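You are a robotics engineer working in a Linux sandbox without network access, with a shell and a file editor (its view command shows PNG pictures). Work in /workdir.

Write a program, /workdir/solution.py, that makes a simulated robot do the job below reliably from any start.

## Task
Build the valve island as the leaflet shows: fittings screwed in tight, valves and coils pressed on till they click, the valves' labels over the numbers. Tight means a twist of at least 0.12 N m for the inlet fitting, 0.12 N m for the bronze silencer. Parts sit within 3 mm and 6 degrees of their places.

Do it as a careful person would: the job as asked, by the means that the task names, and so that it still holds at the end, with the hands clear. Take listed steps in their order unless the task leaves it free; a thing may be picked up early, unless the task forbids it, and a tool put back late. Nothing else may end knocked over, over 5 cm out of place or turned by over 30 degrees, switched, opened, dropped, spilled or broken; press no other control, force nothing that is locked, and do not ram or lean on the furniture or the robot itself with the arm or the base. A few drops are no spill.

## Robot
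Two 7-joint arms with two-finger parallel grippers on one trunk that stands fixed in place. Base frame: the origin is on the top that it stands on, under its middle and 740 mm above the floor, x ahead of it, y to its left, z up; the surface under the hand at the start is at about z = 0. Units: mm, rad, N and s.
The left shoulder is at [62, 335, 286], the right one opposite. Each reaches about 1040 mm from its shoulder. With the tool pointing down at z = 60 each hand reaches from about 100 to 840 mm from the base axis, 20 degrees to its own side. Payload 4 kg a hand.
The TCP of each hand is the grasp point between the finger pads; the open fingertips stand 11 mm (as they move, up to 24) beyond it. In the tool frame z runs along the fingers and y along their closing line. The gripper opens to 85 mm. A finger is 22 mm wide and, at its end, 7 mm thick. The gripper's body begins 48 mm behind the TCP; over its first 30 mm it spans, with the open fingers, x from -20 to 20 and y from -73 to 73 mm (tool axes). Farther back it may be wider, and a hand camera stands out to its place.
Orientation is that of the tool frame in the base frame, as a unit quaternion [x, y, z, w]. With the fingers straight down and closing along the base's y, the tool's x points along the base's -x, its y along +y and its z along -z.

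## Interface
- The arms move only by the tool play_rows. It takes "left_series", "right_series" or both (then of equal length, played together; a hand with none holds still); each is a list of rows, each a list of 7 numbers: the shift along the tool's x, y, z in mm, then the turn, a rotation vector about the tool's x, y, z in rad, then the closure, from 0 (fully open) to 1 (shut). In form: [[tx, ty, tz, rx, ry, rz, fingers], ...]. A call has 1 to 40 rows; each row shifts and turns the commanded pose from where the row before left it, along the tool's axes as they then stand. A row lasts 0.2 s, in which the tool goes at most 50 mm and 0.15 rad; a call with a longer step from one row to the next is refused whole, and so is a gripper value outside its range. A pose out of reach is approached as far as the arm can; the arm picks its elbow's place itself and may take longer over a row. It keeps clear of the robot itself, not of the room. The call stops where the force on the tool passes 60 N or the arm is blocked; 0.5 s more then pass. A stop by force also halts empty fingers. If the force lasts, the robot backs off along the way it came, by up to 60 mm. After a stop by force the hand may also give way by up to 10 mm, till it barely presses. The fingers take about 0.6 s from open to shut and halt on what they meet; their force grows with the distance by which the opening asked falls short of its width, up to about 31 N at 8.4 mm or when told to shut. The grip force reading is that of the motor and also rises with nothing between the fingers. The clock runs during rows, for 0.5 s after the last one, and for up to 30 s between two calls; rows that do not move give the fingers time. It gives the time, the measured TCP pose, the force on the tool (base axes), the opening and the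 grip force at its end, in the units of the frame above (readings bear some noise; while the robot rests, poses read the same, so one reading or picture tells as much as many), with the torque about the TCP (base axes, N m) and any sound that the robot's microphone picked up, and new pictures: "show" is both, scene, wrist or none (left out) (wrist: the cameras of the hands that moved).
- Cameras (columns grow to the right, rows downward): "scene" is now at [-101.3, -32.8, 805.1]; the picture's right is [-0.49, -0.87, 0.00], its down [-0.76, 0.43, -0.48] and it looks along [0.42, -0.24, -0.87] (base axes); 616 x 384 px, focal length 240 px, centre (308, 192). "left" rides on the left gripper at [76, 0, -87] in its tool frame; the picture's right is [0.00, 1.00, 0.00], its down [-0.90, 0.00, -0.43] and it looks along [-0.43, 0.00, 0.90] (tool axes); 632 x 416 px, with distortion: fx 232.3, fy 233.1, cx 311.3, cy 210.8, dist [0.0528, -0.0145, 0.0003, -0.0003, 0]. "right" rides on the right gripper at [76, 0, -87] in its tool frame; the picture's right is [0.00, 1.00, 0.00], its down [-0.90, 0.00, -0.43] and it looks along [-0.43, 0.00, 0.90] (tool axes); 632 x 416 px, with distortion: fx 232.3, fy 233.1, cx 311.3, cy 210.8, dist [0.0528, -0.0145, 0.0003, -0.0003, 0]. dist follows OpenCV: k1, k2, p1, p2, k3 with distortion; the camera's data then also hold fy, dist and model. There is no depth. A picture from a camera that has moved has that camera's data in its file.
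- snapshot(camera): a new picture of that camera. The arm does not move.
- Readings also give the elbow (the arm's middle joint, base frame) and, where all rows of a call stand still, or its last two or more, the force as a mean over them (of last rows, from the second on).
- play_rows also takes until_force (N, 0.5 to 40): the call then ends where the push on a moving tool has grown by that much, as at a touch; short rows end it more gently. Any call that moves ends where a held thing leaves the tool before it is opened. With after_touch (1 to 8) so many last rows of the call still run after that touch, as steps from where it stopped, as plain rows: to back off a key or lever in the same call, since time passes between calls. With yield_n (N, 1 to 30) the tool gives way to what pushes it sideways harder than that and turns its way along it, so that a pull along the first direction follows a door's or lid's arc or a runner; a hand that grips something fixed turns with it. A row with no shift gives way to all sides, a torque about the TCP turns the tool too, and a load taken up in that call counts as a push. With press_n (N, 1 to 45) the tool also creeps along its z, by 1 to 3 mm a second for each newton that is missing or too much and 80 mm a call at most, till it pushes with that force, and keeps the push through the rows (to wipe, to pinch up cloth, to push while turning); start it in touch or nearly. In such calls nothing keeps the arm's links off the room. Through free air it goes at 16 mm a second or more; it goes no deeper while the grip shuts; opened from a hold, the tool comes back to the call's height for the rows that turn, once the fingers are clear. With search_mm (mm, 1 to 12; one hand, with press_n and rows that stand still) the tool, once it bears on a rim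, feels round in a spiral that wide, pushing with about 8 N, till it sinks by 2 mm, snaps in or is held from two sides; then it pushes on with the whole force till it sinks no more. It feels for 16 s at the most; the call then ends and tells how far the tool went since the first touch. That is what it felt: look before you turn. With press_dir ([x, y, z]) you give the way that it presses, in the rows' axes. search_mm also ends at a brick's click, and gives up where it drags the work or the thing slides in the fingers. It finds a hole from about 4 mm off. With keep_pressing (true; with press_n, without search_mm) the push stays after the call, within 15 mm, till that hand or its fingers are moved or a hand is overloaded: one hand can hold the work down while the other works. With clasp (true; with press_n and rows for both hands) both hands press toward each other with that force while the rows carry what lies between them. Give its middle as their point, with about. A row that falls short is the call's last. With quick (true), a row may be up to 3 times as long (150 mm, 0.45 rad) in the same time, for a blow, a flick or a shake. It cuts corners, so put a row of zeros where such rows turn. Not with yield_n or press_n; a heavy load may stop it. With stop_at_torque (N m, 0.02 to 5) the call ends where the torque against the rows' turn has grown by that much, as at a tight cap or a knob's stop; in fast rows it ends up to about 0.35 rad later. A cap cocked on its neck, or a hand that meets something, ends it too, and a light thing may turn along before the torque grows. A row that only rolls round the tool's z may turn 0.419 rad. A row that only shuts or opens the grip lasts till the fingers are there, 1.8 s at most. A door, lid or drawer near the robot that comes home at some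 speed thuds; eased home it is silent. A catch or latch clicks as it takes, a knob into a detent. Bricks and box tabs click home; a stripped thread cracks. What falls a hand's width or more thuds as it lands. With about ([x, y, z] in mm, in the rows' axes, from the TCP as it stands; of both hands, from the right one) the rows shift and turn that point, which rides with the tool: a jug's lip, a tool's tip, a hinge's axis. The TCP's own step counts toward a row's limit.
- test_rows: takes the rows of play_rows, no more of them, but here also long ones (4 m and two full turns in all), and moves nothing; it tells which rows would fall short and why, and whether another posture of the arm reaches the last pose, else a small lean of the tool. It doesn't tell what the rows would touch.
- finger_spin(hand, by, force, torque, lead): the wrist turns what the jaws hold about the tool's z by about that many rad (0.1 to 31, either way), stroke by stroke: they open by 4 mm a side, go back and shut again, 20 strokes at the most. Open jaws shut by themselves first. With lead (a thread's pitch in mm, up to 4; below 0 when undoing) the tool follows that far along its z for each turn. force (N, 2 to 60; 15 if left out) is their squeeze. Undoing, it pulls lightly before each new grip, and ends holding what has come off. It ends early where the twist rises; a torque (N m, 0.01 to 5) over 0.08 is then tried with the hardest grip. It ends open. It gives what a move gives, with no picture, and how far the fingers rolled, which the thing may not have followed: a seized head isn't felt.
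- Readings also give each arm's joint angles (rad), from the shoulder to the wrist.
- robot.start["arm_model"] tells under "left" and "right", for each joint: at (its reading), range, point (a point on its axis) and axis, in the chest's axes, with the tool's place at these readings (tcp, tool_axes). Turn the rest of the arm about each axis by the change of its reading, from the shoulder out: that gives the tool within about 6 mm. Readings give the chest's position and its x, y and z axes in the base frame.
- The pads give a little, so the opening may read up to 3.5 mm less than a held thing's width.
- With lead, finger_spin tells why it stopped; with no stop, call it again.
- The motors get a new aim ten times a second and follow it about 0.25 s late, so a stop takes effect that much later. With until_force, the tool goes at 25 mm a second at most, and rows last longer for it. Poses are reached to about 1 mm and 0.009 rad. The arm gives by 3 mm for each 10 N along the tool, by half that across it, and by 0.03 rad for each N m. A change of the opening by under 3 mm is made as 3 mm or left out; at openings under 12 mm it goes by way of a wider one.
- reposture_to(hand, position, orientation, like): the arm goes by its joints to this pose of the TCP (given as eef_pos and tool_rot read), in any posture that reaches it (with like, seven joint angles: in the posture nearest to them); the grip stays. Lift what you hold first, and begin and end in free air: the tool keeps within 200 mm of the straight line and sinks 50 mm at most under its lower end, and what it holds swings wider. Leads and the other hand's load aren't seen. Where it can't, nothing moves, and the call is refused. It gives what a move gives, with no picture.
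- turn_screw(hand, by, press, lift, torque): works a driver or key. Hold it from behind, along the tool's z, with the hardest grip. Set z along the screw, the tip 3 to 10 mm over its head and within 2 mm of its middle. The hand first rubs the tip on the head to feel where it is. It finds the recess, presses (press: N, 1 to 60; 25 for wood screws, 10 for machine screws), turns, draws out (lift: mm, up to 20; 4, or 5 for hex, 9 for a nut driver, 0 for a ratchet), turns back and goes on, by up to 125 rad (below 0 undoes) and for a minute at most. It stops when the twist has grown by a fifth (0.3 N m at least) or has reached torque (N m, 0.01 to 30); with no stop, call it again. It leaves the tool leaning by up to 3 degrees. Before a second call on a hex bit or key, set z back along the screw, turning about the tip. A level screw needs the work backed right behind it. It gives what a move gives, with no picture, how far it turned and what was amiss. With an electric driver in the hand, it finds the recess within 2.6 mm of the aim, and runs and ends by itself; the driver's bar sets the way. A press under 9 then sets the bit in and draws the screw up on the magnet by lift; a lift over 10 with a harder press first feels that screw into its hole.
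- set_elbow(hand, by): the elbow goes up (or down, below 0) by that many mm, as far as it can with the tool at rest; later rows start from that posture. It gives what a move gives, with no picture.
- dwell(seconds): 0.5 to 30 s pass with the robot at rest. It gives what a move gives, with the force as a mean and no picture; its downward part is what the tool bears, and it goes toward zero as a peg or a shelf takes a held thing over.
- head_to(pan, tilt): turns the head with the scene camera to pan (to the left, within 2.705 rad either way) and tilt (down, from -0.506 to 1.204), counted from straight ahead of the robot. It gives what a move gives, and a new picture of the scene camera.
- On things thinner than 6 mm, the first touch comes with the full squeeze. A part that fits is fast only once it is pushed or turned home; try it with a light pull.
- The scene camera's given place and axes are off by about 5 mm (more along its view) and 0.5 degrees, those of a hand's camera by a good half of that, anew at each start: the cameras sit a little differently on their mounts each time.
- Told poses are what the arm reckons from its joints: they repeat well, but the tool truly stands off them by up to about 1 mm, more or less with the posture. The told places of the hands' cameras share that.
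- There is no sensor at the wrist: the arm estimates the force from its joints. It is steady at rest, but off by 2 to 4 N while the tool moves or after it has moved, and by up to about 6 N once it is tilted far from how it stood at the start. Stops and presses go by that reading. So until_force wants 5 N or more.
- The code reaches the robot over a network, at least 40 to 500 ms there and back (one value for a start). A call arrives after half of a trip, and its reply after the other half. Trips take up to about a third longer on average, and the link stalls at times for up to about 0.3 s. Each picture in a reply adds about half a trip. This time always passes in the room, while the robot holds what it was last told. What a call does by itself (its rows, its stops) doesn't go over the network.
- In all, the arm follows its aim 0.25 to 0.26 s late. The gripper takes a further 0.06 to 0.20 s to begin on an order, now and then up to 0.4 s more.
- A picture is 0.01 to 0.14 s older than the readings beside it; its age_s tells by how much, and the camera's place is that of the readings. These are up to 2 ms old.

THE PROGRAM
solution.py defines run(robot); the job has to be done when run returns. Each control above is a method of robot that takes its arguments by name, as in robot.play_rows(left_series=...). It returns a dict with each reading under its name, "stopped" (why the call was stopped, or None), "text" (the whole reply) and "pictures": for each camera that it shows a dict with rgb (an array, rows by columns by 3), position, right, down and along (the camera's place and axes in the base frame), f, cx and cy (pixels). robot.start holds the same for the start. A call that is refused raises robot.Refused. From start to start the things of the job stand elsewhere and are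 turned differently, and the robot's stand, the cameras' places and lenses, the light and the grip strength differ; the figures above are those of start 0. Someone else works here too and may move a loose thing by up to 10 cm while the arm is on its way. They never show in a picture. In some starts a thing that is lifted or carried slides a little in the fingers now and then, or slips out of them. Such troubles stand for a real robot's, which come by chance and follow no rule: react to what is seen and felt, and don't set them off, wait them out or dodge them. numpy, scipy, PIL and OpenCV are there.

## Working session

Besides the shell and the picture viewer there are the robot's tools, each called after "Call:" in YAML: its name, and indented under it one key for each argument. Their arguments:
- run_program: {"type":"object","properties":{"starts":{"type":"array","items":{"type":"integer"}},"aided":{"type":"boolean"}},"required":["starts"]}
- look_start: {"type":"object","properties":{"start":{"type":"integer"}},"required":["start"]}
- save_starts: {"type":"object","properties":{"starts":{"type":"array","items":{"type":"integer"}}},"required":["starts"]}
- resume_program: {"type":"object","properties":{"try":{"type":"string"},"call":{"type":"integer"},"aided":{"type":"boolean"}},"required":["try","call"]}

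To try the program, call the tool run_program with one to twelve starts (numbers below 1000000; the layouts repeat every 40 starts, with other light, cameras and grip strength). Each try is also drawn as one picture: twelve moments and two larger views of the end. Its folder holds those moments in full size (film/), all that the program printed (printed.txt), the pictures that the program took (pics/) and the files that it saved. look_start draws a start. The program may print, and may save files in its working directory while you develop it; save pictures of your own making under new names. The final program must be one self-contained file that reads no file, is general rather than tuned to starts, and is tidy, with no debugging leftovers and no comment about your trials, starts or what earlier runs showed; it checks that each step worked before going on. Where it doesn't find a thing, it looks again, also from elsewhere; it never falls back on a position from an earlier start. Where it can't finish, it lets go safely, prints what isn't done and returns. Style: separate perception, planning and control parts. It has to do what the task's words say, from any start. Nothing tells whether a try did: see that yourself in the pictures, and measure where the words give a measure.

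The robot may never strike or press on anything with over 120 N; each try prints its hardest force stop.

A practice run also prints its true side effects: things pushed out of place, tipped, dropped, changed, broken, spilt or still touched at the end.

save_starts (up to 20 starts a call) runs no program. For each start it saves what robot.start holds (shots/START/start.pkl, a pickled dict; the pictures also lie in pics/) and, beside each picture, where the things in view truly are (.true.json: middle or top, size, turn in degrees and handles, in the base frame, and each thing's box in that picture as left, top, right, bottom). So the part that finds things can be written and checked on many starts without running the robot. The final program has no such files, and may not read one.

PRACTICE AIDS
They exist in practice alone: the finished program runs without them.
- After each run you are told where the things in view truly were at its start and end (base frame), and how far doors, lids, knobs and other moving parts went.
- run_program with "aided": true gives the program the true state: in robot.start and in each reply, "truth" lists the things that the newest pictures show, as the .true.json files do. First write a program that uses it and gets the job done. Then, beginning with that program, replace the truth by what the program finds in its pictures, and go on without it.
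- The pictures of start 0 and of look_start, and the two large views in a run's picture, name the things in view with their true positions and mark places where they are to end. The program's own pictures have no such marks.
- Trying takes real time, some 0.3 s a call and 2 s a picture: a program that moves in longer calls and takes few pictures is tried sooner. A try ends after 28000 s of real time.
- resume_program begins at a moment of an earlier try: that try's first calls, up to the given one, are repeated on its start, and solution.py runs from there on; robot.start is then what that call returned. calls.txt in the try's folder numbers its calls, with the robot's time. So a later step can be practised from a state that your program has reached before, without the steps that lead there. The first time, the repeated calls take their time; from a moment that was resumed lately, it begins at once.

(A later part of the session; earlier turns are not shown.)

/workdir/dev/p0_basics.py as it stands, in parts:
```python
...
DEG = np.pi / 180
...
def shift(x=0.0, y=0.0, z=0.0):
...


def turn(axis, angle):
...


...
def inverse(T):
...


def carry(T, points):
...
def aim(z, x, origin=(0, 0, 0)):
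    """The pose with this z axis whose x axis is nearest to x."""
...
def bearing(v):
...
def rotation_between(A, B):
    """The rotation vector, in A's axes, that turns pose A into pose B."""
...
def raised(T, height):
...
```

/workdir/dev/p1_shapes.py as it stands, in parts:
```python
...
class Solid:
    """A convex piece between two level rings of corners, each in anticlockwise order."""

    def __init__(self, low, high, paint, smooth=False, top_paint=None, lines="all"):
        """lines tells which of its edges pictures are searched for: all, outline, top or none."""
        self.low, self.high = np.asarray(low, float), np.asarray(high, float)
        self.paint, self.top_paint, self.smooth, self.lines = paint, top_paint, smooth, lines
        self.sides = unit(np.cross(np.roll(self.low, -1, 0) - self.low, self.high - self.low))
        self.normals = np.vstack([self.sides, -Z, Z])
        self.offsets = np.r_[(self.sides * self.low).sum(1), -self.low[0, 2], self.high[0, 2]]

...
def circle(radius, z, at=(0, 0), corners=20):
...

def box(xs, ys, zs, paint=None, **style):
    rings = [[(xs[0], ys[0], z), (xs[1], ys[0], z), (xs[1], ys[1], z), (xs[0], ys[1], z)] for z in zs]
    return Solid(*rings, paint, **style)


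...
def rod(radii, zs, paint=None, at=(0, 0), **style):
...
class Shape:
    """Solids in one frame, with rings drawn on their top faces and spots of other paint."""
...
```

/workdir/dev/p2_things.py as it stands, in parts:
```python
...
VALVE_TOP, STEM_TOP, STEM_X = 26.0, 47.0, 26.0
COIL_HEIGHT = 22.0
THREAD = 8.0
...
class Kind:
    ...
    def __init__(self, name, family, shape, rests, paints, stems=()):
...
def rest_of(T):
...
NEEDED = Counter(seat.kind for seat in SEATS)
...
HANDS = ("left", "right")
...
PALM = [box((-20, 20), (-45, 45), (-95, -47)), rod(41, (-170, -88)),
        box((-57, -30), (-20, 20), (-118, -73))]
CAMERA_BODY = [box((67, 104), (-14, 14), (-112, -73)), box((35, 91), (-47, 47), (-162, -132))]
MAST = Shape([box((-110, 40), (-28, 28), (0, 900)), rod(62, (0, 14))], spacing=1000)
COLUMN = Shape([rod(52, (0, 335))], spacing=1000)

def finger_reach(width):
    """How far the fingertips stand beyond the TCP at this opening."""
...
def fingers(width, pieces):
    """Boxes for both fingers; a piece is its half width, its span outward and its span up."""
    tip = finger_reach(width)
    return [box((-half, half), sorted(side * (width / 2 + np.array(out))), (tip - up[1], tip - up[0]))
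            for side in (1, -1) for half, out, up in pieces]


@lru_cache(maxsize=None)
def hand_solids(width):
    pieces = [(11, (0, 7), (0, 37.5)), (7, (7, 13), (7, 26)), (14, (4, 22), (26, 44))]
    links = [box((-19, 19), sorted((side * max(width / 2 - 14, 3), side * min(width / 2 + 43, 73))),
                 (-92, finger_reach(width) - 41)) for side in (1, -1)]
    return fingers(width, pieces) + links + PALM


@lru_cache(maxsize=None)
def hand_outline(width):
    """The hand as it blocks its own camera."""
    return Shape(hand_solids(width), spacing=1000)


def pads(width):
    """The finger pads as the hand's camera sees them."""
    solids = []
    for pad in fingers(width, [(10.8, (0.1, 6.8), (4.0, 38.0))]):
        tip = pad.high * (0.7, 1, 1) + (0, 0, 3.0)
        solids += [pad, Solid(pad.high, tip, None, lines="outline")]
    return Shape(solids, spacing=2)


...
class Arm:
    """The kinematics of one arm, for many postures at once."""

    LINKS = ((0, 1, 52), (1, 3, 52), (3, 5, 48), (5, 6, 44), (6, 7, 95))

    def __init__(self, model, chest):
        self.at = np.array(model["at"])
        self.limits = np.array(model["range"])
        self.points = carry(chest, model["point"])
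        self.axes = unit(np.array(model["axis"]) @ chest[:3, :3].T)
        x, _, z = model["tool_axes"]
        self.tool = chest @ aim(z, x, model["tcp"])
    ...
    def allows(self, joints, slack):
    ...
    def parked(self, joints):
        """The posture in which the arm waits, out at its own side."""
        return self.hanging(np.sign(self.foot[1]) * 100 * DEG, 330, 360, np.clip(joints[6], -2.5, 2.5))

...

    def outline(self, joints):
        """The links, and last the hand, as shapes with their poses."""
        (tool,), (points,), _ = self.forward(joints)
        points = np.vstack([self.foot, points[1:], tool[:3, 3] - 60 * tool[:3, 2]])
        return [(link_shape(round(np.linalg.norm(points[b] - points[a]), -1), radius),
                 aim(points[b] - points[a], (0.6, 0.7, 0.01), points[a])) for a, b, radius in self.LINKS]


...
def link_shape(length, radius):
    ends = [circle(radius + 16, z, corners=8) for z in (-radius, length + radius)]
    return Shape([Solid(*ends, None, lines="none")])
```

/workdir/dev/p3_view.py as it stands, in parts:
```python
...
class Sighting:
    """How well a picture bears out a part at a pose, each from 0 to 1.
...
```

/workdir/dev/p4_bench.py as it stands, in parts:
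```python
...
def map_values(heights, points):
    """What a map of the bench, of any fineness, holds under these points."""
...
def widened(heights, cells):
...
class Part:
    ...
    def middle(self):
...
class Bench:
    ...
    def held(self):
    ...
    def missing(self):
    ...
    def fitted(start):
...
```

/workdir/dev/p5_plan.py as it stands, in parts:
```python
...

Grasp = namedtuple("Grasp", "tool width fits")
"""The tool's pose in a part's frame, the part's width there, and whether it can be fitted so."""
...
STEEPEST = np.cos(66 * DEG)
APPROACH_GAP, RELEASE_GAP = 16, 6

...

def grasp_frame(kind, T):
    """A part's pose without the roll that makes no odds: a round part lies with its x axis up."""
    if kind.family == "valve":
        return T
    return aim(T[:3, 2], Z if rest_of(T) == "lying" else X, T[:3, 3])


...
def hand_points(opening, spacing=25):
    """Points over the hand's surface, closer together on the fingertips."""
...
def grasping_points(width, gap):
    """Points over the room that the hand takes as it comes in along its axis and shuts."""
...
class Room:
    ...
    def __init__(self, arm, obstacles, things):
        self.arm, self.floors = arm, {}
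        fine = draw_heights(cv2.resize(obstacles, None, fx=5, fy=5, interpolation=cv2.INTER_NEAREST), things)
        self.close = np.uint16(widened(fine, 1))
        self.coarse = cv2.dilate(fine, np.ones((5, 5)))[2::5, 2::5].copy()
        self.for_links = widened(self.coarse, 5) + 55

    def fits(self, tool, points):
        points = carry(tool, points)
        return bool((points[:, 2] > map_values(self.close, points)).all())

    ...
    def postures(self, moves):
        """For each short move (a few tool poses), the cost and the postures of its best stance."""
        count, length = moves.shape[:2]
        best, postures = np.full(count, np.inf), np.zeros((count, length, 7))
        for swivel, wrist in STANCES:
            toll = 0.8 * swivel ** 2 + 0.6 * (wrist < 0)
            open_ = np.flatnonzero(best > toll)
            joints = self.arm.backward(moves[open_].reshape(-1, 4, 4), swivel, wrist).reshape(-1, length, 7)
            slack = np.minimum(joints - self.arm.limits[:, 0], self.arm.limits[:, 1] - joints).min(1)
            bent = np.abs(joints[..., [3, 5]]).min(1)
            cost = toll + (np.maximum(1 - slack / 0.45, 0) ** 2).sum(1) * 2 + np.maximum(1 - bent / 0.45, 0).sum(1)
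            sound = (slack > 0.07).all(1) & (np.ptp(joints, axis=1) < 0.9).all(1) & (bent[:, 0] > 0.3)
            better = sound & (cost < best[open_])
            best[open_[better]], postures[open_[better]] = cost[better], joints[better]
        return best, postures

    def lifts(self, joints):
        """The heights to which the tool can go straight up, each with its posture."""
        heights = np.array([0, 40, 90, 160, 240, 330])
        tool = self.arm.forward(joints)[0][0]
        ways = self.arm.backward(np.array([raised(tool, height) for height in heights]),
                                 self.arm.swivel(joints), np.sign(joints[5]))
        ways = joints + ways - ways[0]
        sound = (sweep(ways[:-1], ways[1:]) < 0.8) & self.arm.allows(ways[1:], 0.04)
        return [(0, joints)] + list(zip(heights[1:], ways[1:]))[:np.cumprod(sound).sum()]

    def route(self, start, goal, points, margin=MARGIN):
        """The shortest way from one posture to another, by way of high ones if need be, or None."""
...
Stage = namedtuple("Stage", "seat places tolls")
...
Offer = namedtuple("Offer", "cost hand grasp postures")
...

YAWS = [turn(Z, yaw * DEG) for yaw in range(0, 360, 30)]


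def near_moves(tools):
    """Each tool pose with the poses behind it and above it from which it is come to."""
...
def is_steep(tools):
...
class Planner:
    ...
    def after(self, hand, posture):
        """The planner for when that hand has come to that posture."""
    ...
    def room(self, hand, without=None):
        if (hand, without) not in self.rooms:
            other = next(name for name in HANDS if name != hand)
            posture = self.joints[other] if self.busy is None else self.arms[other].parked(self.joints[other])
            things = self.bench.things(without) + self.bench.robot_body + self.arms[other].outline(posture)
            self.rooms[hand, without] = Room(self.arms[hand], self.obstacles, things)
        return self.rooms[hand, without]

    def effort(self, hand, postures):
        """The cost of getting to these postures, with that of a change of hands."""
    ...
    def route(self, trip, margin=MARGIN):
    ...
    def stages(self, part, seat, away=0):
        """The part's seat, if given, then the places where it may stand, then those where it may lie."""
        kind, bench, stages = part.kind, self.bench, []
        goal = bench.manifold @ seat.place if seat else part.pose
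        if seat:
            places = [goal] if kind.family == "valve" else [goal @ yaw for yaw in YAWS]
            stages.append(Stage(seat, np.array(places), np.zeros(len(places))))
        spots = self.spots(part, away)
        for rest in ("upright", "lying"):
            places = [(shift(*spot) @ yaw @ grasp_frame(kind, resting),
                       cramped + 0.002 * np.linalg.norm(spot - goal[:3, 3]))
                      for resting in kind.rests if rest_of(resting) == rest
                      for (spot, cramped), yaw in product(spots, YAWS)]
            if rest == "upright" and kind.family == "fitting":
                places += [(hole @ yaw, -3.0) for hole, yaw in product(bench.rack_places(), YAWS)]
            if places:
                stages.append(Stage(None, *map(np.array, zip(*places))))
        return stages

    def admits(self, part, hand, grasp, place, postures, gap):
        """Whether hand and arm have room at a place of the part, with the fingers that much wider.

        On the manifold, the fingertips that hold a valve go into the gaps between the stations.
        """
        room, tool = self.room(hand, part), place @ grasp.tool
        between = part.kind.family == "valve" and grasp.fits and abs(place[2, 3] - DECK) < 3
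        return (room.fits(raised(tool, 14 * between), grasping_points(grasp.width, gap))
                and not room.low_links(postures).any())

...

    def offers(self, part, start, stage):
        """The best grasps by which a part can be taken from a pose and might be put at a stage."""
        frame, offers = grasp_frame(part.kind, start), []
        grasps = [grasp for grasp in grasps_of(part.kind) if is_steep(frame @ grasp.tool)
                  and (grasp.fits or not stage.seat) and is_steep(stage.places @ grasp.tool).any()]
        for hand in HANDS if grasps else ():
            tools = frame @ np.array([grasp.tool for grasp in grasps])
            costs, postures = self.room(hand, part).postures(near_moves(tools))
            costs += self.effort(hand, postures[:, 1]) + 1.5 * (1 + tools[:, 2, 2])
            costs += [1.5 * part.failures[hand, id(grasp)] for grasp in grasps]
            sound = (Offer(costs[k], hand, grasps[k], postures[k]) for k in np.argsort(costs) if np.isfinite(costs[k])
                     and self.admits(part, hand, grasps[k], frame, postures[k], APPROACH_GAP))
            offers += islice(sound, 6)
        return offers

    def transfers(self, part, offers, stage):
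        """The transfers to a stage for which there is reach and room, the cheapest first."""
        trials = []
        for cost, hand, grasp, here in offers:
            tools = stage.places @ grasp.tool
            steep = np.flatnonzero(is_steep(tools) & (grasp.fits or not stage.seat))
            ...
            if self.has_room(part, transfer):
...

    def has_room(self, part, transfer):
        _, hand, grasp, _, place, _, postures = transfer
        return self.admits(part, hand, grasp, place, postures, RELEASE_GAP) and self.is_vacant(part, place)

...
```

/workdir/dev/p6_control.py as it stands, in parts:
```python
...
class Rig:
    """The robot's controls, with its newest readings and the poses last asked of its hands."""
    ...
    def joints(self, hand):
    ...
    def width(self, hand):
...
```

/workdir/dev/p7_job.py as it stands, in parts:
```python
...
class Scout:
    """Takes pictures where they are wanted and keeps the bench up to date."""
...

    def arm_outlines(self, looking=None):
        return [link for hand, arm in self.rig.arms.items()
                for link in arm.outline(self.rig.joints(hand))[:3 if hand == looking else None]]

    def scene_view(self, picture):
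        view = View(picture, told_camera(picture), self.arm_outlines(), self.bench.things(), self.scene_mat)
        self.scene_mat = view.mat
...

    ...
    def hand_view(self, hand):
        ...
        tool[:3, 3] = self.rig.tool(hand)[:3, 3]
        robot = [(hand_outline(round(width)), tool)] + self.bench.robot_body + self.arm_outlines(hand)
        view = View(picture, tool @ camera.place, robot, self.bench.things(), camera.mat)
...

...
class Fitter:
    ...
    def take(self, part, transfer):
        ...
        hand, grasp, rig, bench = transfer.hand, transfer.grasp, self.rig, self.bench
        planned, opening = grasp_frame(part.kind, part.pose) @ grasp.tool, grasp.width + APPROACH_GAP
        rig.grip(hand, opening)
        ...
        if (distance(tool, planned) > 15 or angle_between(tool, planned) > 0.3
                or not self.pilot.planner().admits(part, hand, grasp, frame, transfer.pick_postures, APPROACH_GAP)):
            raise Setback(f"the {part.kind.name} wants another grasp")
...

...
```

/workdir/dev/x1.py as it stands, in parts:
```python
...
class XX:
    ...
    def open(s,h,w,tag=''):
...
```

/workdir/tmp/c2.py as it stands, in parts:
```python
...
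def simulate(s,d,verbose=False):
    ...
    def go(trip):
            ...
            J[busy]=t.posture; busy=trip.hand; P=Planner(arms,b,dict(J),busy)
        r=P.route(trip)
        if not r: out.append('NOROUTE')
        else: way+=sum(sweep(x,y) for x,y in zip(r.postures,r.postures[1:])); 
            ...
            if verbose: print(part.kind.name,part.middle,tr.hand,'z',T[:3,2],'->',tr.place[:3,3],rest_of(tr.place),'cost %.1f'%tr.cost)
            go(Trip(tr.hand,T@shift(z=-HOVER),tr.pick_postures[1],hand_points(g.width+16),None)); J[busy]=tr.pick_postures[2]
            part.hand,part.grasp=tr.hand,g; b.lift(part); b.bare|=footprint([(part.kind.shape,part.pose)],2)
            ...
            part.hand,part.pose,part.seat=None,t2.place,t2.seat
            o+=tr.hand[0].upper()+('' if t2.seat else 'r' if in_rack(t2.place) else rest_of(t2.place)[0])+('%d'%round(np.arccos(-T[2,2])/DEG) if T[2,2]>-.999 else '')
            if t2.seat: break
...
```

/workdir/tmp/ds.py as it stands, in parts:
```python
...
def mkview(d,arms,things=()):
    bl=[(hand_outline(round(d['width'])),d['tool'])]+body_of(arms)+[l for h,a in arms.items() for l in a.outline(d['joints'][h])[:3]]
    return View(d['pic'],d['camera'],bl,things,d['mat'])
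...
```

View /workdir/tmp/o.png

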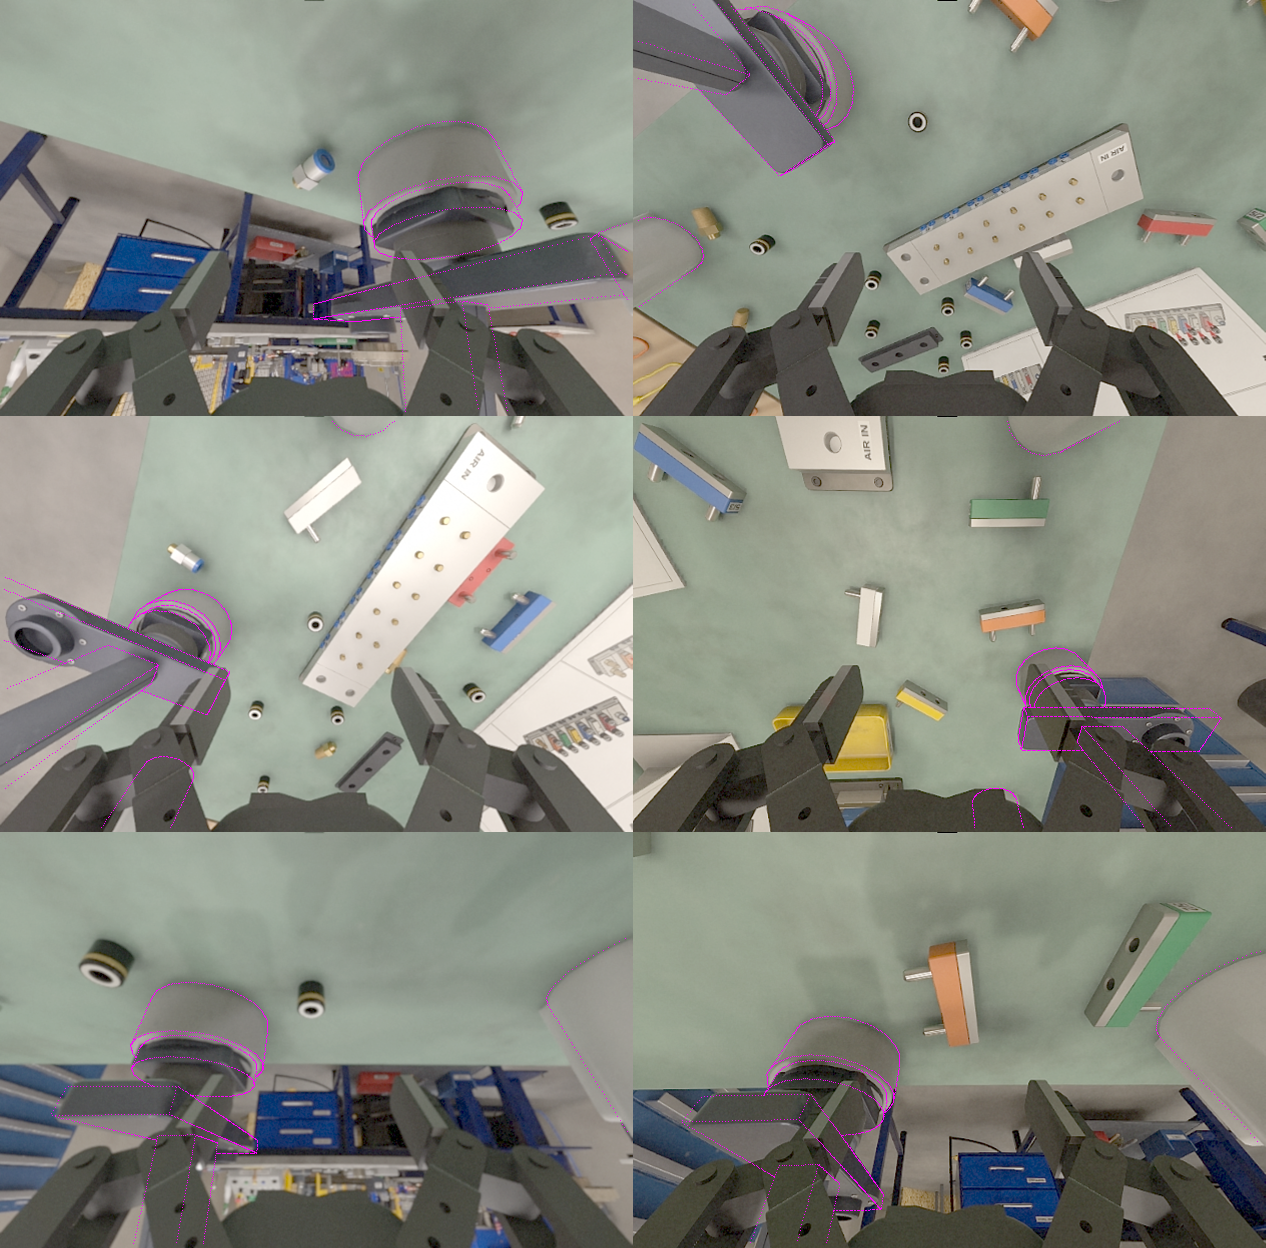

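```bash
cd /workdir
python3 - <<'E'
p='/workdir/dev/p1_shapes.py'; s=open(p).read()
s=s.replace('''def box(xs, ys, zs, paint=None, **style):
    rings = [[(xs[0], ys[0], z), (xs[1], ys[0], z), (xs[1], ys[1], z), (xs[0], ys[1], z)] for z in zs]
    return Solid(*rings, paint, **style)
''','''def rectangle(xs, ys, z):
    (left, right), (near, far) = sorted(xs), sorted(ys)
    return [(left, near, z), (right, near, z), (right, far, z), (left, far, z)]


def box(xs, ys, zs, paint=None, **style):
    return Solid(*(rectangle(xs, ys, z) for z in zs), paint, **style)
''')
s=s.replace("def __init__(self, low, high, paint, smooth","def __init__(self, low, high, paint=None, smooth")
open(p,'w').write(s)
p='/workdir/dev/p2_things.py'; s=open(p).read()
s=s.replace('''MAST = Shape([box((-110, 40), (-28, 28), (0, 900)), rod(62, (0, 14))], spacing=1000)
COLUMN = Shape([rod(52, (0, 335))], spacing=1000)''','''MAST = Shape([rod(53, (0, 48)), rod(47, (48, 66)), box((-125, 75), (-29, 29), (86, 110)),
              Solid(rectangle((-40, 15), (-17, 17), 110), rectangle((-150, -65), (-17, 17), 650))], spacing=1000)
COLUMN = Shape([rod(48, (0, 335))], spacing=1000)''')
s=s.replace("box((-half, half), sorted(side * (width / 2 + np.array(out))), (tip","box((-half, half), side * (width / 2 + np.array(out)), (tip")
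a=s.index('    pieces = [(11, (0, 7), (0, 37.5))'); b=s.index('@lru_cache(maxsize=None)\ndef hand_outline')
s=s[:a]+'''    pieces = [(11, (0, 7), (0, 37.5)), (7, (7, 13), (7, 26)), (14, (4, 22), (26, 44))]
    solids, tip, gap = fingers(width, pieces) + PALM, finger_reach(width), width / 2
    for side in (1, -1):
        knuckle = side * np.array([15, 62 + gap / 7])
        solids += [box((-19, 19), (side * max(gap - 14, 3), side * (gap + 16)), (-92, tip - 40)),
                   box((-13, 13), knuckle, (-96, tip - 82)),
                   Solid(rectangle((-13, 13), knuckle, tip - 82),
                         rectangle((-13, 13), (side * (gap + 8), side * (gap + 32)), tip - 44))]
    return solids


'''+s[b:]
s=s.replace("Solid(pad.high, tip, None, lines","Solid(pad.high, tip, lines").replace("Solid(*ends, None, lines","Solid(*ends, lines")
s=s.replace("np.sign(self.foot[1]) * 100 * DEG, 330, 360","np.sign(self.foot[1]) * 125 * DEG, 330, 360")
s=s.replace('''    def outline(self, joints):
        """The links, and last the hand, as shapes with their poses."""''','''    def outline(self, joints, margin):
        """The links, and last the hand, as shapes with their poses."""''')
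s=s.replace("-1), radius),\n","-1), radius + margin),\n")
s=s.replace("LINKS = ((0, 1, 52), (1, 3, 52), (3, 5, 48), (5, 6, 44), (6, 7, 95))","LINKS = ((0, 1, 48), (1, 3, 52), (3, 5, 48), (5, 6, 44), (6, 7, 95))")
s=s.replace("circle(radius + 16, z, corners=8) for z in (-radius, length + radius)","circle(1.05 * radius, z, corners=10) for z in (-radius, length + radius)")
open(p,'w').write(s)

p='/workdir/dev/p5_plan.py'; s=open(p).read()
a=s.index('Grasp = namedtuple'); b=s.index('def grasp_frame')
s=s[:a]+'''Grasp = namedtuple("Grasp", "tool width gap toll fits")
"""The tool's pose in a part's frame and the part's width there.

gap is how much wider the fingers come in, toll how much the grasp is shunned,
and fits whether the part can be fitted from it.
"""

HOVER = 65.0
STEEPEST = np.cos(66 * DEG)
WIDE_GAP, NARROW_GAP = 16, 7


def pinches(frame, leans, span, depth, width, toll=0.0, fitting=()):
    """Grasps that close along the frame's y on what reaches over a span of its z.

    The hand leans from z towards x, with its camera on either side. The pads stay within
    the span and go no further than depth beyond the axis. From the fitting leans the part can be fitted.
    """
    grasps = []
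    for lean, camera in product(leans, (1, -1)):
        sine, cosine = np.sin(lean * DEG), np.cos(lean * DEG)
        approach = -X * sine - Z * cosine
        height = span[0] + 11 * abs(sine) if lean <= 90 else span[1] - 11 * sine
        tip = X * np.sign(lean) * min(11 * abs(cosine) - depth, 0) + Z * height
        tool = frame @ aim(approach, camera * np.cross(Y, -approach), tip - approach * finger_reach(width))
        grasps.append(Grasp(tool, width, WIDE_GAP, toll + (lean / 30) ** 2 * (lean in fitting), lean in fitting))
    return grasps


def valve_grasps(stems):
    """By the sides of its body, by a stem, and from its top to its base."""
    grasps = [grasp for lean in (0, 15, -15, 30, -30)
              for grasp in pinches(np.eye(4), [lean], (15 - abs(lean) / 5, None), 11, 20, fitting=[lean])]
    for x, side in product(stems, (1, -1)):
        frame, span = shift(x) @ turn(Z, side * 90 * DEG), (VALVE_TOP + 1.5, None)
        grasps += pinches(frame, (25, 35, 45, 55, 65), span, 8, 9) + pinches(frame, (0, 78, 90), span, 8, 9, 0.5)
    for x, side in product((0, -15, -30) if len(stems) == 1 else (0,), (1, -1)):
        frame = shift(x, 0, VALVE_TOP / 2) @ turn(X, side * 90 * DEG)
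        grasps += pinches(frame, (0, 25, -25, 45, -45), (-7, None), 11, 26, abs(x) / 30)
    return grasps


def coil_grasps():
    """From any side as it stands, and across its axis as it lies."""
    grasps = [grasp for roll, lean in product(range(0, 360, 30), (0, 15, 30, 45)) if lean or roll < 180
              for grasp in pinches(turn(Z, roll * DEG), [lean], (7 - lean / 12, None), 11, 22, fitting=(0, 15, 30))]
    return grasps + pinches(np.eye(4), (55, 65, 90, 125, 145), (2, COIL_HEIGHT - 2), 9, 22, 0.5)


def fitting_grasps(head):
    """By the hexagon, and for want of room by the head, by the thread or from end to end."""
    length, head_width = head.high[0, 2], round(2 * head.low[0, 0])
    grasps = [grasp for roll, lean in product(range(0, 360, 30), (0, 15, 30)) if lean or roll < 180
              for grasp in pinches(turn(Z, roll * DEG), [lean], (THREAD + 3 - lean / 15, None), 11, 23, fitting=(0,))]
    grasps += pinches(np.eye(4), (35, 45, 55, 65, 90, 125, 145), (THREAD + 1.5, 30), 9, 23)
    grasps += pinches(np.eye(4), (45, 65, 90), (22, None), 6, head_width, 1.5)
    grasps += pinches(np.eye(4), (90, 115, 135), (None, THREAD - 1), 8, 12, 2.5)
    ends = aim(X, Y, length / 2 * Z)
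    return grasps + pinches(ends, (0, 15, -15, 30, -30, 45, -45), (-6, None), 11, round(length), 1.5)


@lru_cache(maxsize=None)
def grasps_of(kind):
    """The plain grasps, and for cramped places the same narrower, shallower or to one side."""
    plain = {"valve": lambda: valve_grasps(kind.stems), "coil": coil_grasps,
             "fitting": lambda: fitting_grasps(kind.shape.solids[-1])}[kind.family]()
    shifts = [(0, 0), (0, 5)] if kind.family == "valve" else [(0, 0), (6, 0), (-6, 0)]
    return plain + [Grasp(grasp.tool @ shift(aside, 0, -back), grasp.width, NARROW_GAP,
                          grasp.toll + 2 + (abs(aside) + back) / 6, False)
                    for grasp, (aside, back) in product(plain, shifts)]


'''+s[b:]
s=s.replace("self.close = np.uint16(widened(fine, 1))","self.exact, self.close = np.uint16(fine), np.uint16(widened(fine, 1))")
s=s.replace('''    def fits(self, tool, points):
        points = carry(tool, points)
        return bool((points[:, 2] > map_values(self.close, points)).all())''','''    def fits(self, tool, points, barely=False):
        points = carry(tool, points)
        return bool((points[:, 2] > map_values(self.exact if barely else self.close, points)).all())''')
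s=s.replace("sound = (slack > 0.07).all(1) & (np.ptp(joints, axis=1) < 0.9).all(1) & (bent[:, 0] > 0.3)","sound = (slack > 0.025).all(1) & (np.ptp(joints, axis=1) < 0.9).all(1) & (bent[:, 0] > 0.2)")
s=s.replace("self.arm.allows(ways[1:], 0.04)","self.arm.allows(ways[1:], 0.02)")
s=s.replace("self.arms[other].outline(posture)","self.arms[other].outline(posture, 0)")
s=s.replace('''            places = [goal] if kind.family == "valve" else [goal @ yaw for yaw in YAWS]
            stages.append(Stage(seat, np.array(places), np.zeros(len(places))))''','''            places = [(goal @ yaw, 0.0) for yaw in YAWS[:1 if kind.family == "valve" else None]]
            if kind.family == "fitting":
                places += [(goal @ turn(side[:3, 0], SLIGHT_TILT) @ yaw, 3.0) for side, yaw in product(YAWS, YAWS[::3])]
            stages.append(Stage(seat, *map(np.array, zip(*places))))''')
s=s.replace("YAWS = [turn(Z, yaw * DEG) for yaw in range(0, 360, 30)]\n","YAWS = [turn(Z, yaw * DEG) for yaw in range(0, 360, 30)]\nSLIGHT_TILT = 3 * DEG\n")
s=s.replace('''        return (room.fits(raised(tool, 14 * between), grasping_points(grasp.width, gap))
''','''        return (room.fits(raised(tool, 14 * between), grasping_points(grasp.width, gap), grasp.gap == NARROW_GAP)
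''')
a=s.index('    def offers(self'); b=s.index('    def transfers(self')
s=s[:a]+'''    def offers(self, part, start, stage):
        """The best grasps by which a part can be taken from a pose and might be put at a stage."""
        frame, grasps, offers = grasp_frame(part.kind, start), grasps_of(part.kind), []
        tools = frame @ np.array([grasp.tool for grasp in grasps])
        ups = np.unique(stage.places[:, 2, :3].round(2), axis=0)
        steep = is_steep(tools) & (-ups @ frame[:3, :3].T @ tools[:, :3, 2].T > STEEPEST).any(0)
        chosen = [k for k in np.flatnonzero(steep) if grasps[k].fits or not stage.seat]
        grasps, tools = [grasps[k] for k in chosen], tools[chosen]
        for hand in HANDS if chosen else ():
            costs, postures = self.room(hand, part).postures(near_moves(tools))
            costs += self.effort(hand, postures[:, 1]) + 1.5 * (1 + tools[:, 2, 2])
            costs += [grasp.toll + 1.5 * part.failures[hand, id(grasp)] for grasp in grasps]
            sound = (Offer(costs[k], hand, grasps[k], postures[k]) for k in np.argsort(costs) if np.isfinite(costs[k])
                     and self.admits(part, hand, grasps[k], frame, postures[k], grasps[k].gap))
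            offers += islice(sound, 8 if stage.seat else 6)
        return offers

'''+s[b:]
s=s.replace("postures, RELEASE_GAP)","postures, NARROW_GAP)")
open(p,'w').write(s)
p='/workdir/dev/p7_job.py'; s=open(p).read()
s=s.replace("grasp.width + APPROACH_GAP","grasp.width + grasp.gap").replace("transfer.pick_postures, APPROACH_GAP","transfer.pick_postures, grasp.gap").replace("RELEASE_GAP","NARROW_GAP").replace("APPROACH_GAP","WIDE_GAP")
s=s.replace('''    def arm_outlines(self, looking=None):
        return [link for hand, arm in self.rig.arms.items()
                for link in arm.outline(self.rig.joints(hand))[:3 if hand == looking else None]]
''','''    def robot_outline(self, looking=None):
        """The robot's shapes, but for the hand that is looking."""
        return self.bench.robot_body + [link for hand, arm in self.rig.arms.items() for link
                                        in arm.outline(self.rig.joints(hand), 12)[:3 if hand == looking else None]]
''').replace("self.arm_outlines()","self.robot_outline()").replace("+ self.bench.robot_body + self.arm_outlines(hand)","+ self.robot_outline(hand)")
open(p,'w').write(s)
E
sed -i "s/a.outline(d\['joints'\]\[h\])/a.outline(d['joints'][h],12)/" tmp/ds.py
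cat > dev/z_debug.py <<'E'


# ---- development only ----
import pickle, time, os
np.set_printoptions(precision=1,suppress=True,linewidth=200)
_START=int(os.getcwd().split('start')[-1]) if 'start' in os.getcwd() else 0
_LOG=open('log.txt','w',buffering=1); _N=[0]; _JOB=[None]; _print=print
def log(*a): _print(*a,file=_LOG)
def print(*a):
    log('>>',*a)
    if not str(a[0]).startswith('The ') or 'built' in a[0]: _print(' '.join(map(str,a))[:110])
def _pp(T): return '%s z%s x%.0f'%(T[:3,3],np.round(T[:3,2],2).tolist(),bearing(T[:3,0])/DEG)
_call=Rig.call
def call(self,control,**k):
    h=k.get('hand') or k.get('camera') or ('left' if 'left_series' in k else 'right')
    try: r=_call(self,control,**k)
    except Refusal as e:
        log('  REFUSED',h,str(e)[:200],self.state[h+'_eef_pos'],self.joints(h).round(2).tolist(),np.round(k.get('position',0)).tolist(),np.round(k.get('like',0),2).tolist()); raise
    _N[0]+=1
    ex={a:b for a,b in r.items() if not a.startswith(('right joints','left joints','left_','right_','chest','head','time','text','stopped','pictures','truth','hardest','stops so'))}
    opt={a:b for a,b in k.items() if a in('until_force','press_n','search_mm','torque')}
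    if control not in('snapshot','head_to') and h in HANDS: log(' ',_N[0],'%.0f'%r['time'],control[:4],h[0],np.array(r[h+'_eef_pos']),'w',r[h+'_width'],'F',r[h+'_contact_force'],*([opt] if opt else []),*([r['stopped'][:130]] if r['stopped'] else []),*([ex] if ex else []),*([r[h+'_joint angles'][6]] if control=='finger_spin' else []))
    return r
Rig.call=call
def _dump(b): return dict(manifold=b.manifold,rack=b.rack,ceiling=b.ceiling.astype(np.uint16),bare=b.bare,seen=b.seen,sharp=b.sharpness.astype(np.float16),
        parts=[(p.kind.name,p.pose,p.seat and p.seat.name,p.hand,p.label,p.scale) for p in b.parts],merits=[p.merit for p in b.parts],grasp=b.held() and tuple(b.held().grasp))
_hv=Scout.hand_view
def hand_view(self,hand):
    v,tool=_hv(self,hand); st=self.rig.state; pic=dict(st['pictures'][hand]); pic['rgb']=cv2.imencode('.png',np.ascontiguousarray(pic['rgb'][...,:3]))[1]
    pickle.dump(dict(pic=pic,hand=hand,tool=tool,camera=v.camera,mat=v.known_mat,width=self.rig.width(hand),joints={h:self.rig.joints(h) for h in HANDS},truth=st.get('truth'),**_dump(self.bench)),open('v%04d.pkl'%_N[0],'wb'))
    log(' ',_N[0],'view',hand[0],v.eye,'cpu %.0f'%time.process_time())
    return v,tool
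Scout.hand_view=hand_view
def _wrap(cls,name,before=None,after=None):
    f=getattr(cls,name)
    def g(*a,**k):
        if before: before(*a,**k)
        r=f(*a,**k)
        if after: after(r,*a,**k)
        return r
    setattr(cls,name,g)
_wrap(Fitter,'take',lambda j,p,t: log('TAKE',p.kind.name,_pp(p.pose),t.hand,'tool',_pp(grasp_frame(p.kind,p.pose)@t.grasp.tool),'w',t.grasp.width,t.grasp.gap,'->','seat' if t.seat else rest_of(t.place),t.place[:3,3],'label %.1f'%p.label,'cpu %.0f'%time.process_time()))
_wrap(Fitter,'put',lambda j,p,pl,s: log('PUT',p.kind.name,_pp(pl),'tool',_pp(pl@p.grasp.tool),s and s.name))
_wrap(Bench,'discover',after=lambda r,b,v,d: (r or d) and log('    found',[(p.kind.name,rest_of(p.pose)[0],p.middle[:2].round().tolist(),round(float(p.merit),2)) for p in r],'doubted',[(p.kind.name,p.middle[:2].round().tolist()) for p in d]))
_wrap(Bench,'forget',lambda b,p: log('    forget',p.kind.name,p.middle))
_wrap(Fitter,'exact_place',after=lambda r,j,v,t: log('    place off',r[:3,3]-t.place[:3,3]))
_wrap(Scout,'survey',after=lambda r,s: (pickle.dump(_dump(s.bench),open('bench.pkl','wb')),log('SURVEY missing',[k.name for k in s.bench.missing()],'rack',s.bench.rack is not None,'t',s.rig.state['time'])))
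_lih=locate_in_hand
def locate_in_hand(view,kind,tool,held):
    T=_lih(view,kind,tool,held); D=T@inverse(held); s=Sighting(view,kind,tool@T)
    log('    in hand',carry(D,(0,0,12))-(0,0,12),rotation_between(np.eye(4),D)/DEG,'paint %.2f edge %.2f share %.2f'%(s.paint,s.edge,s.share)); return T
_wrap(Job,'__init__',after=lambda r,j,robot: _JOB.__setitem__(0,j))
_run=run
def run(robot):
    try: _run(robot)
    finally: log('END cpu %.0f'%time.process_time())
E
python3 - <<'E'
p='/workdir/tmp/c2.py'; s=open(p).read()
s=s.replace("r=P.route(trip)\n","r=P.route(trip) or (out.append('tight'),P.route(trip,3))[1]\n").replace("g.width+16","g.width+g.gap")
s=s.replace("if T[2,2]>-.999 else '')","if T[2,2]>-.999 else '')+('*' if g.gap<10 else '')+('w%d'%g.width if g.width not in (9,20,22,23) else '')")
open(p,'w').write(s)
E
export OMP_NUM_THREADS=1; python3 - <<'E'
import sys; sys.path.insert(0,'/workdir/tmp')
from ds import *
print([(k.name,len(grasps_of(k))) for k in NEEDED], len(grasping_points(20,16)), len(hand_points(20)))
E
time timeout 560 python3 tmp/c2.py
```

```text
Traceback (most recent call last):
  File "<stdin>", line 3, in <module>
  File "/workdir/dev/p5_plan.py", line 71, in grasps_of
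    plain = {"valve": lambda: valve_grasps(kind.stems), "coil": coil_grasps,
  File "/workdir/dev/p5_plan.py", line 72, in <lambda>
    "fitting": lambda: fitting_grasps(kind.shape.solids[-1])}[kind.family]()
                       ~~~~~~~~~~~~~~^^^^^^^^^^^^^^^^^^^^^^^
  File "/workdir/dev/p5_plan.py", line 63, in fitting_grasps
    grasps += pinches(np.eye(4), (90, 115, 135), (None, THREAD - 1), 8, 12, 2.5)
              ~~~~~~~^^^^^^^^^^^^^^^^^^^^^^^^^^^^^^^^^^^^^^^^^^^^^^^^^^^^^^^^^^^
  File "/workdir/dev/p5_plan.py", line 29, in pinches
    height = span[0] + 11 * abs(sine) if lean <= 90 else span[1] - 11 * sine
             ~~~~~~~~^~~~~~~~~~~~~~~~
TypeError: unsupported operand type(s) for +: 'NoneType' and 'float'
multiprocessing.pool.RemoteTraceback: 
"""
Traceback (most recent call last):
  File "/workdir/tmp/c2.py", line 42, in one
    def one(a): r=simulate(*a); print(r,flush=True)
                  ~~~~~~~~^^^^
  File "/workdir/tmp/c2.py", line 24, in simulate
    stages=P.stages(part,seat); tr=P.transfer(part,stages)
                                   ~~~~~~~~~~^^^^^^^^^^^^^
  File "/workdir/dev/p5_plan.py", line 425, in transfer
    return next(filter(None, options), None)
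  File "/workdir/dev/p5_plan.py", line 423, in <genexpr>
    options = (self.cheapest(part, self.offers(part, part.pose, stages[k]), stages[:k + 1])
                                   ~~~~~~~~~~~^^^^^^^^^^^^^^^^^^^^^^^^^^^^
  File "/workdir/dev/p5_plan.py", line 369, in offers
    frame, grasps, offers = grasp_frame(part.kind, start), grasps_of(part.kind), []
                                                           ~~~~~~~~~^^^^^^^^^^^
  File "/workdir/dev/p5_plan.py", line 71, in grasps_of
    plain = {"valve": lambda: valve_grasps(kind.stems), "coil": coil_grasps,
  File "/workdir/dev/p5_plan.py", line 72, in <lambda>
    "fitting": lambda: fitting_grasps(kind.shape.solids[-1])}[kind.family]()
                       ~~~~~~~~~~~~~~^^^^^^^^^^^^^^^^^^^^^^^
  File "/workdir/dev/p5_plan.py", line 63, in fitting_grasps
    grasps += pinches(np.eye(4), (90, 115, 135), (None, THREAD - 1), 8, 12, 2.5)
              ~~~~~~~^^^^^^^^^^^^^^^^^^^^^^^^^^^^^^^^^^^^^^^^^^^^^^^^^^^^^^^^^^^
  File "/workdir/dev/p5_plan.py", line 29, in pinches
    height = span[0] + 11 * abs(sine) if lean <= 90 else span[1] - 11 * sine
             ~~~~~~~~^~~~~~~~~~~~~~~~
TypeError: unsupported operand type(s) for +: 'NoneType' and 'float'
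"""

The above exception was the direct cause of the following exception:

Traceback (most recent call last):
  File "/workdir/tmp/c2.py", line 47, in <module>
    else: Pool(2).map(one,list(B.items()),1)
          ~~~~~~~~~~~^^^^^^^^^^^^^^^^^^^^^^^
TypeError: unsupported operand type(s) for +: 'NoneType' and 'float'

real	0m1.268s
user	0m1.538s
sys	0m0.114s
```

```bash
cd /workdir && ls && ls dev tmp runs | head -150 && wc -l dev/* && cat build.sh
```

```text
__pycache__
build.sh
dev
pics
runs
shots
solution.py
start0
tmp
dev:
e1.py
e2.py
e3.py
e4.py
e5.py
g1.py
p0_basics.py
p1_shapes.py
p2_things.py
p3_view.py
p4_bench.py
p5_plan.py
p6_control.py
p7_job.py
x0.py
x1.py
z_debug.py

runs:
002_start1
004_start3
005_start3
006_start3
007_start3
008_start3
009_start0
009_start1
009_start2
009_start3
009_start4
009_start5
010_start3
011_start3
012_start3
013_start3
014_start3
015_start3
016_start2
016_start3
017_start40
017_start41
017_start44
017_start45
017_start47
017_start52
017_start53
017_start54
017_start55
017_start66

tmp:
a1.py
a2.py
a3.py
a4.py
a5.pkl
a5.py
a6.py
a7.py
a8.py
b1.py
b10.py
b11.py
b12.py
b13.py
b14.py
b2.py
b3.py
b4.py
b5.py
b6.py
b7.py
b8.py
b9.py
ba.pkl
ba.py
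benches.pkl
c1.py
c2.py
c3.py
c4.py
c5.py
col.pkl
det.pkl
ds.pkl
ds.py
lib.py
m0.png
m1.png
manis.pkl
mont.py
o.png
truth.py
u.py
    31 dev/e1.py
    39 dev/e2.py
    24 dev/e3.py
     9 dev/e4.py
    23 dev/e5.py
    30 dev/g1.py
   108 dev/p0_basics.py
   143 dev/p1_shapes.py
   240 dev/p2_things.py
   385 dev/p3_view.py
   290 dev/p4_bench.py
   445 dev/p5_plan.py
   135 dev/p6_control.py
   371 dev/p7_job.py
    44 dev/x0.py
    67 dev/x1.py
    56 dev/z_debug.py
  2440 total
#!/bin/sh
# ./build.sh [debug]
cd /workdir
cat dev/p[0-9]*.py > solution.py
[ "$1" = debug ] && cat dev/z_debug.py >> solution.py
python3 -m py_compile solution.py
```

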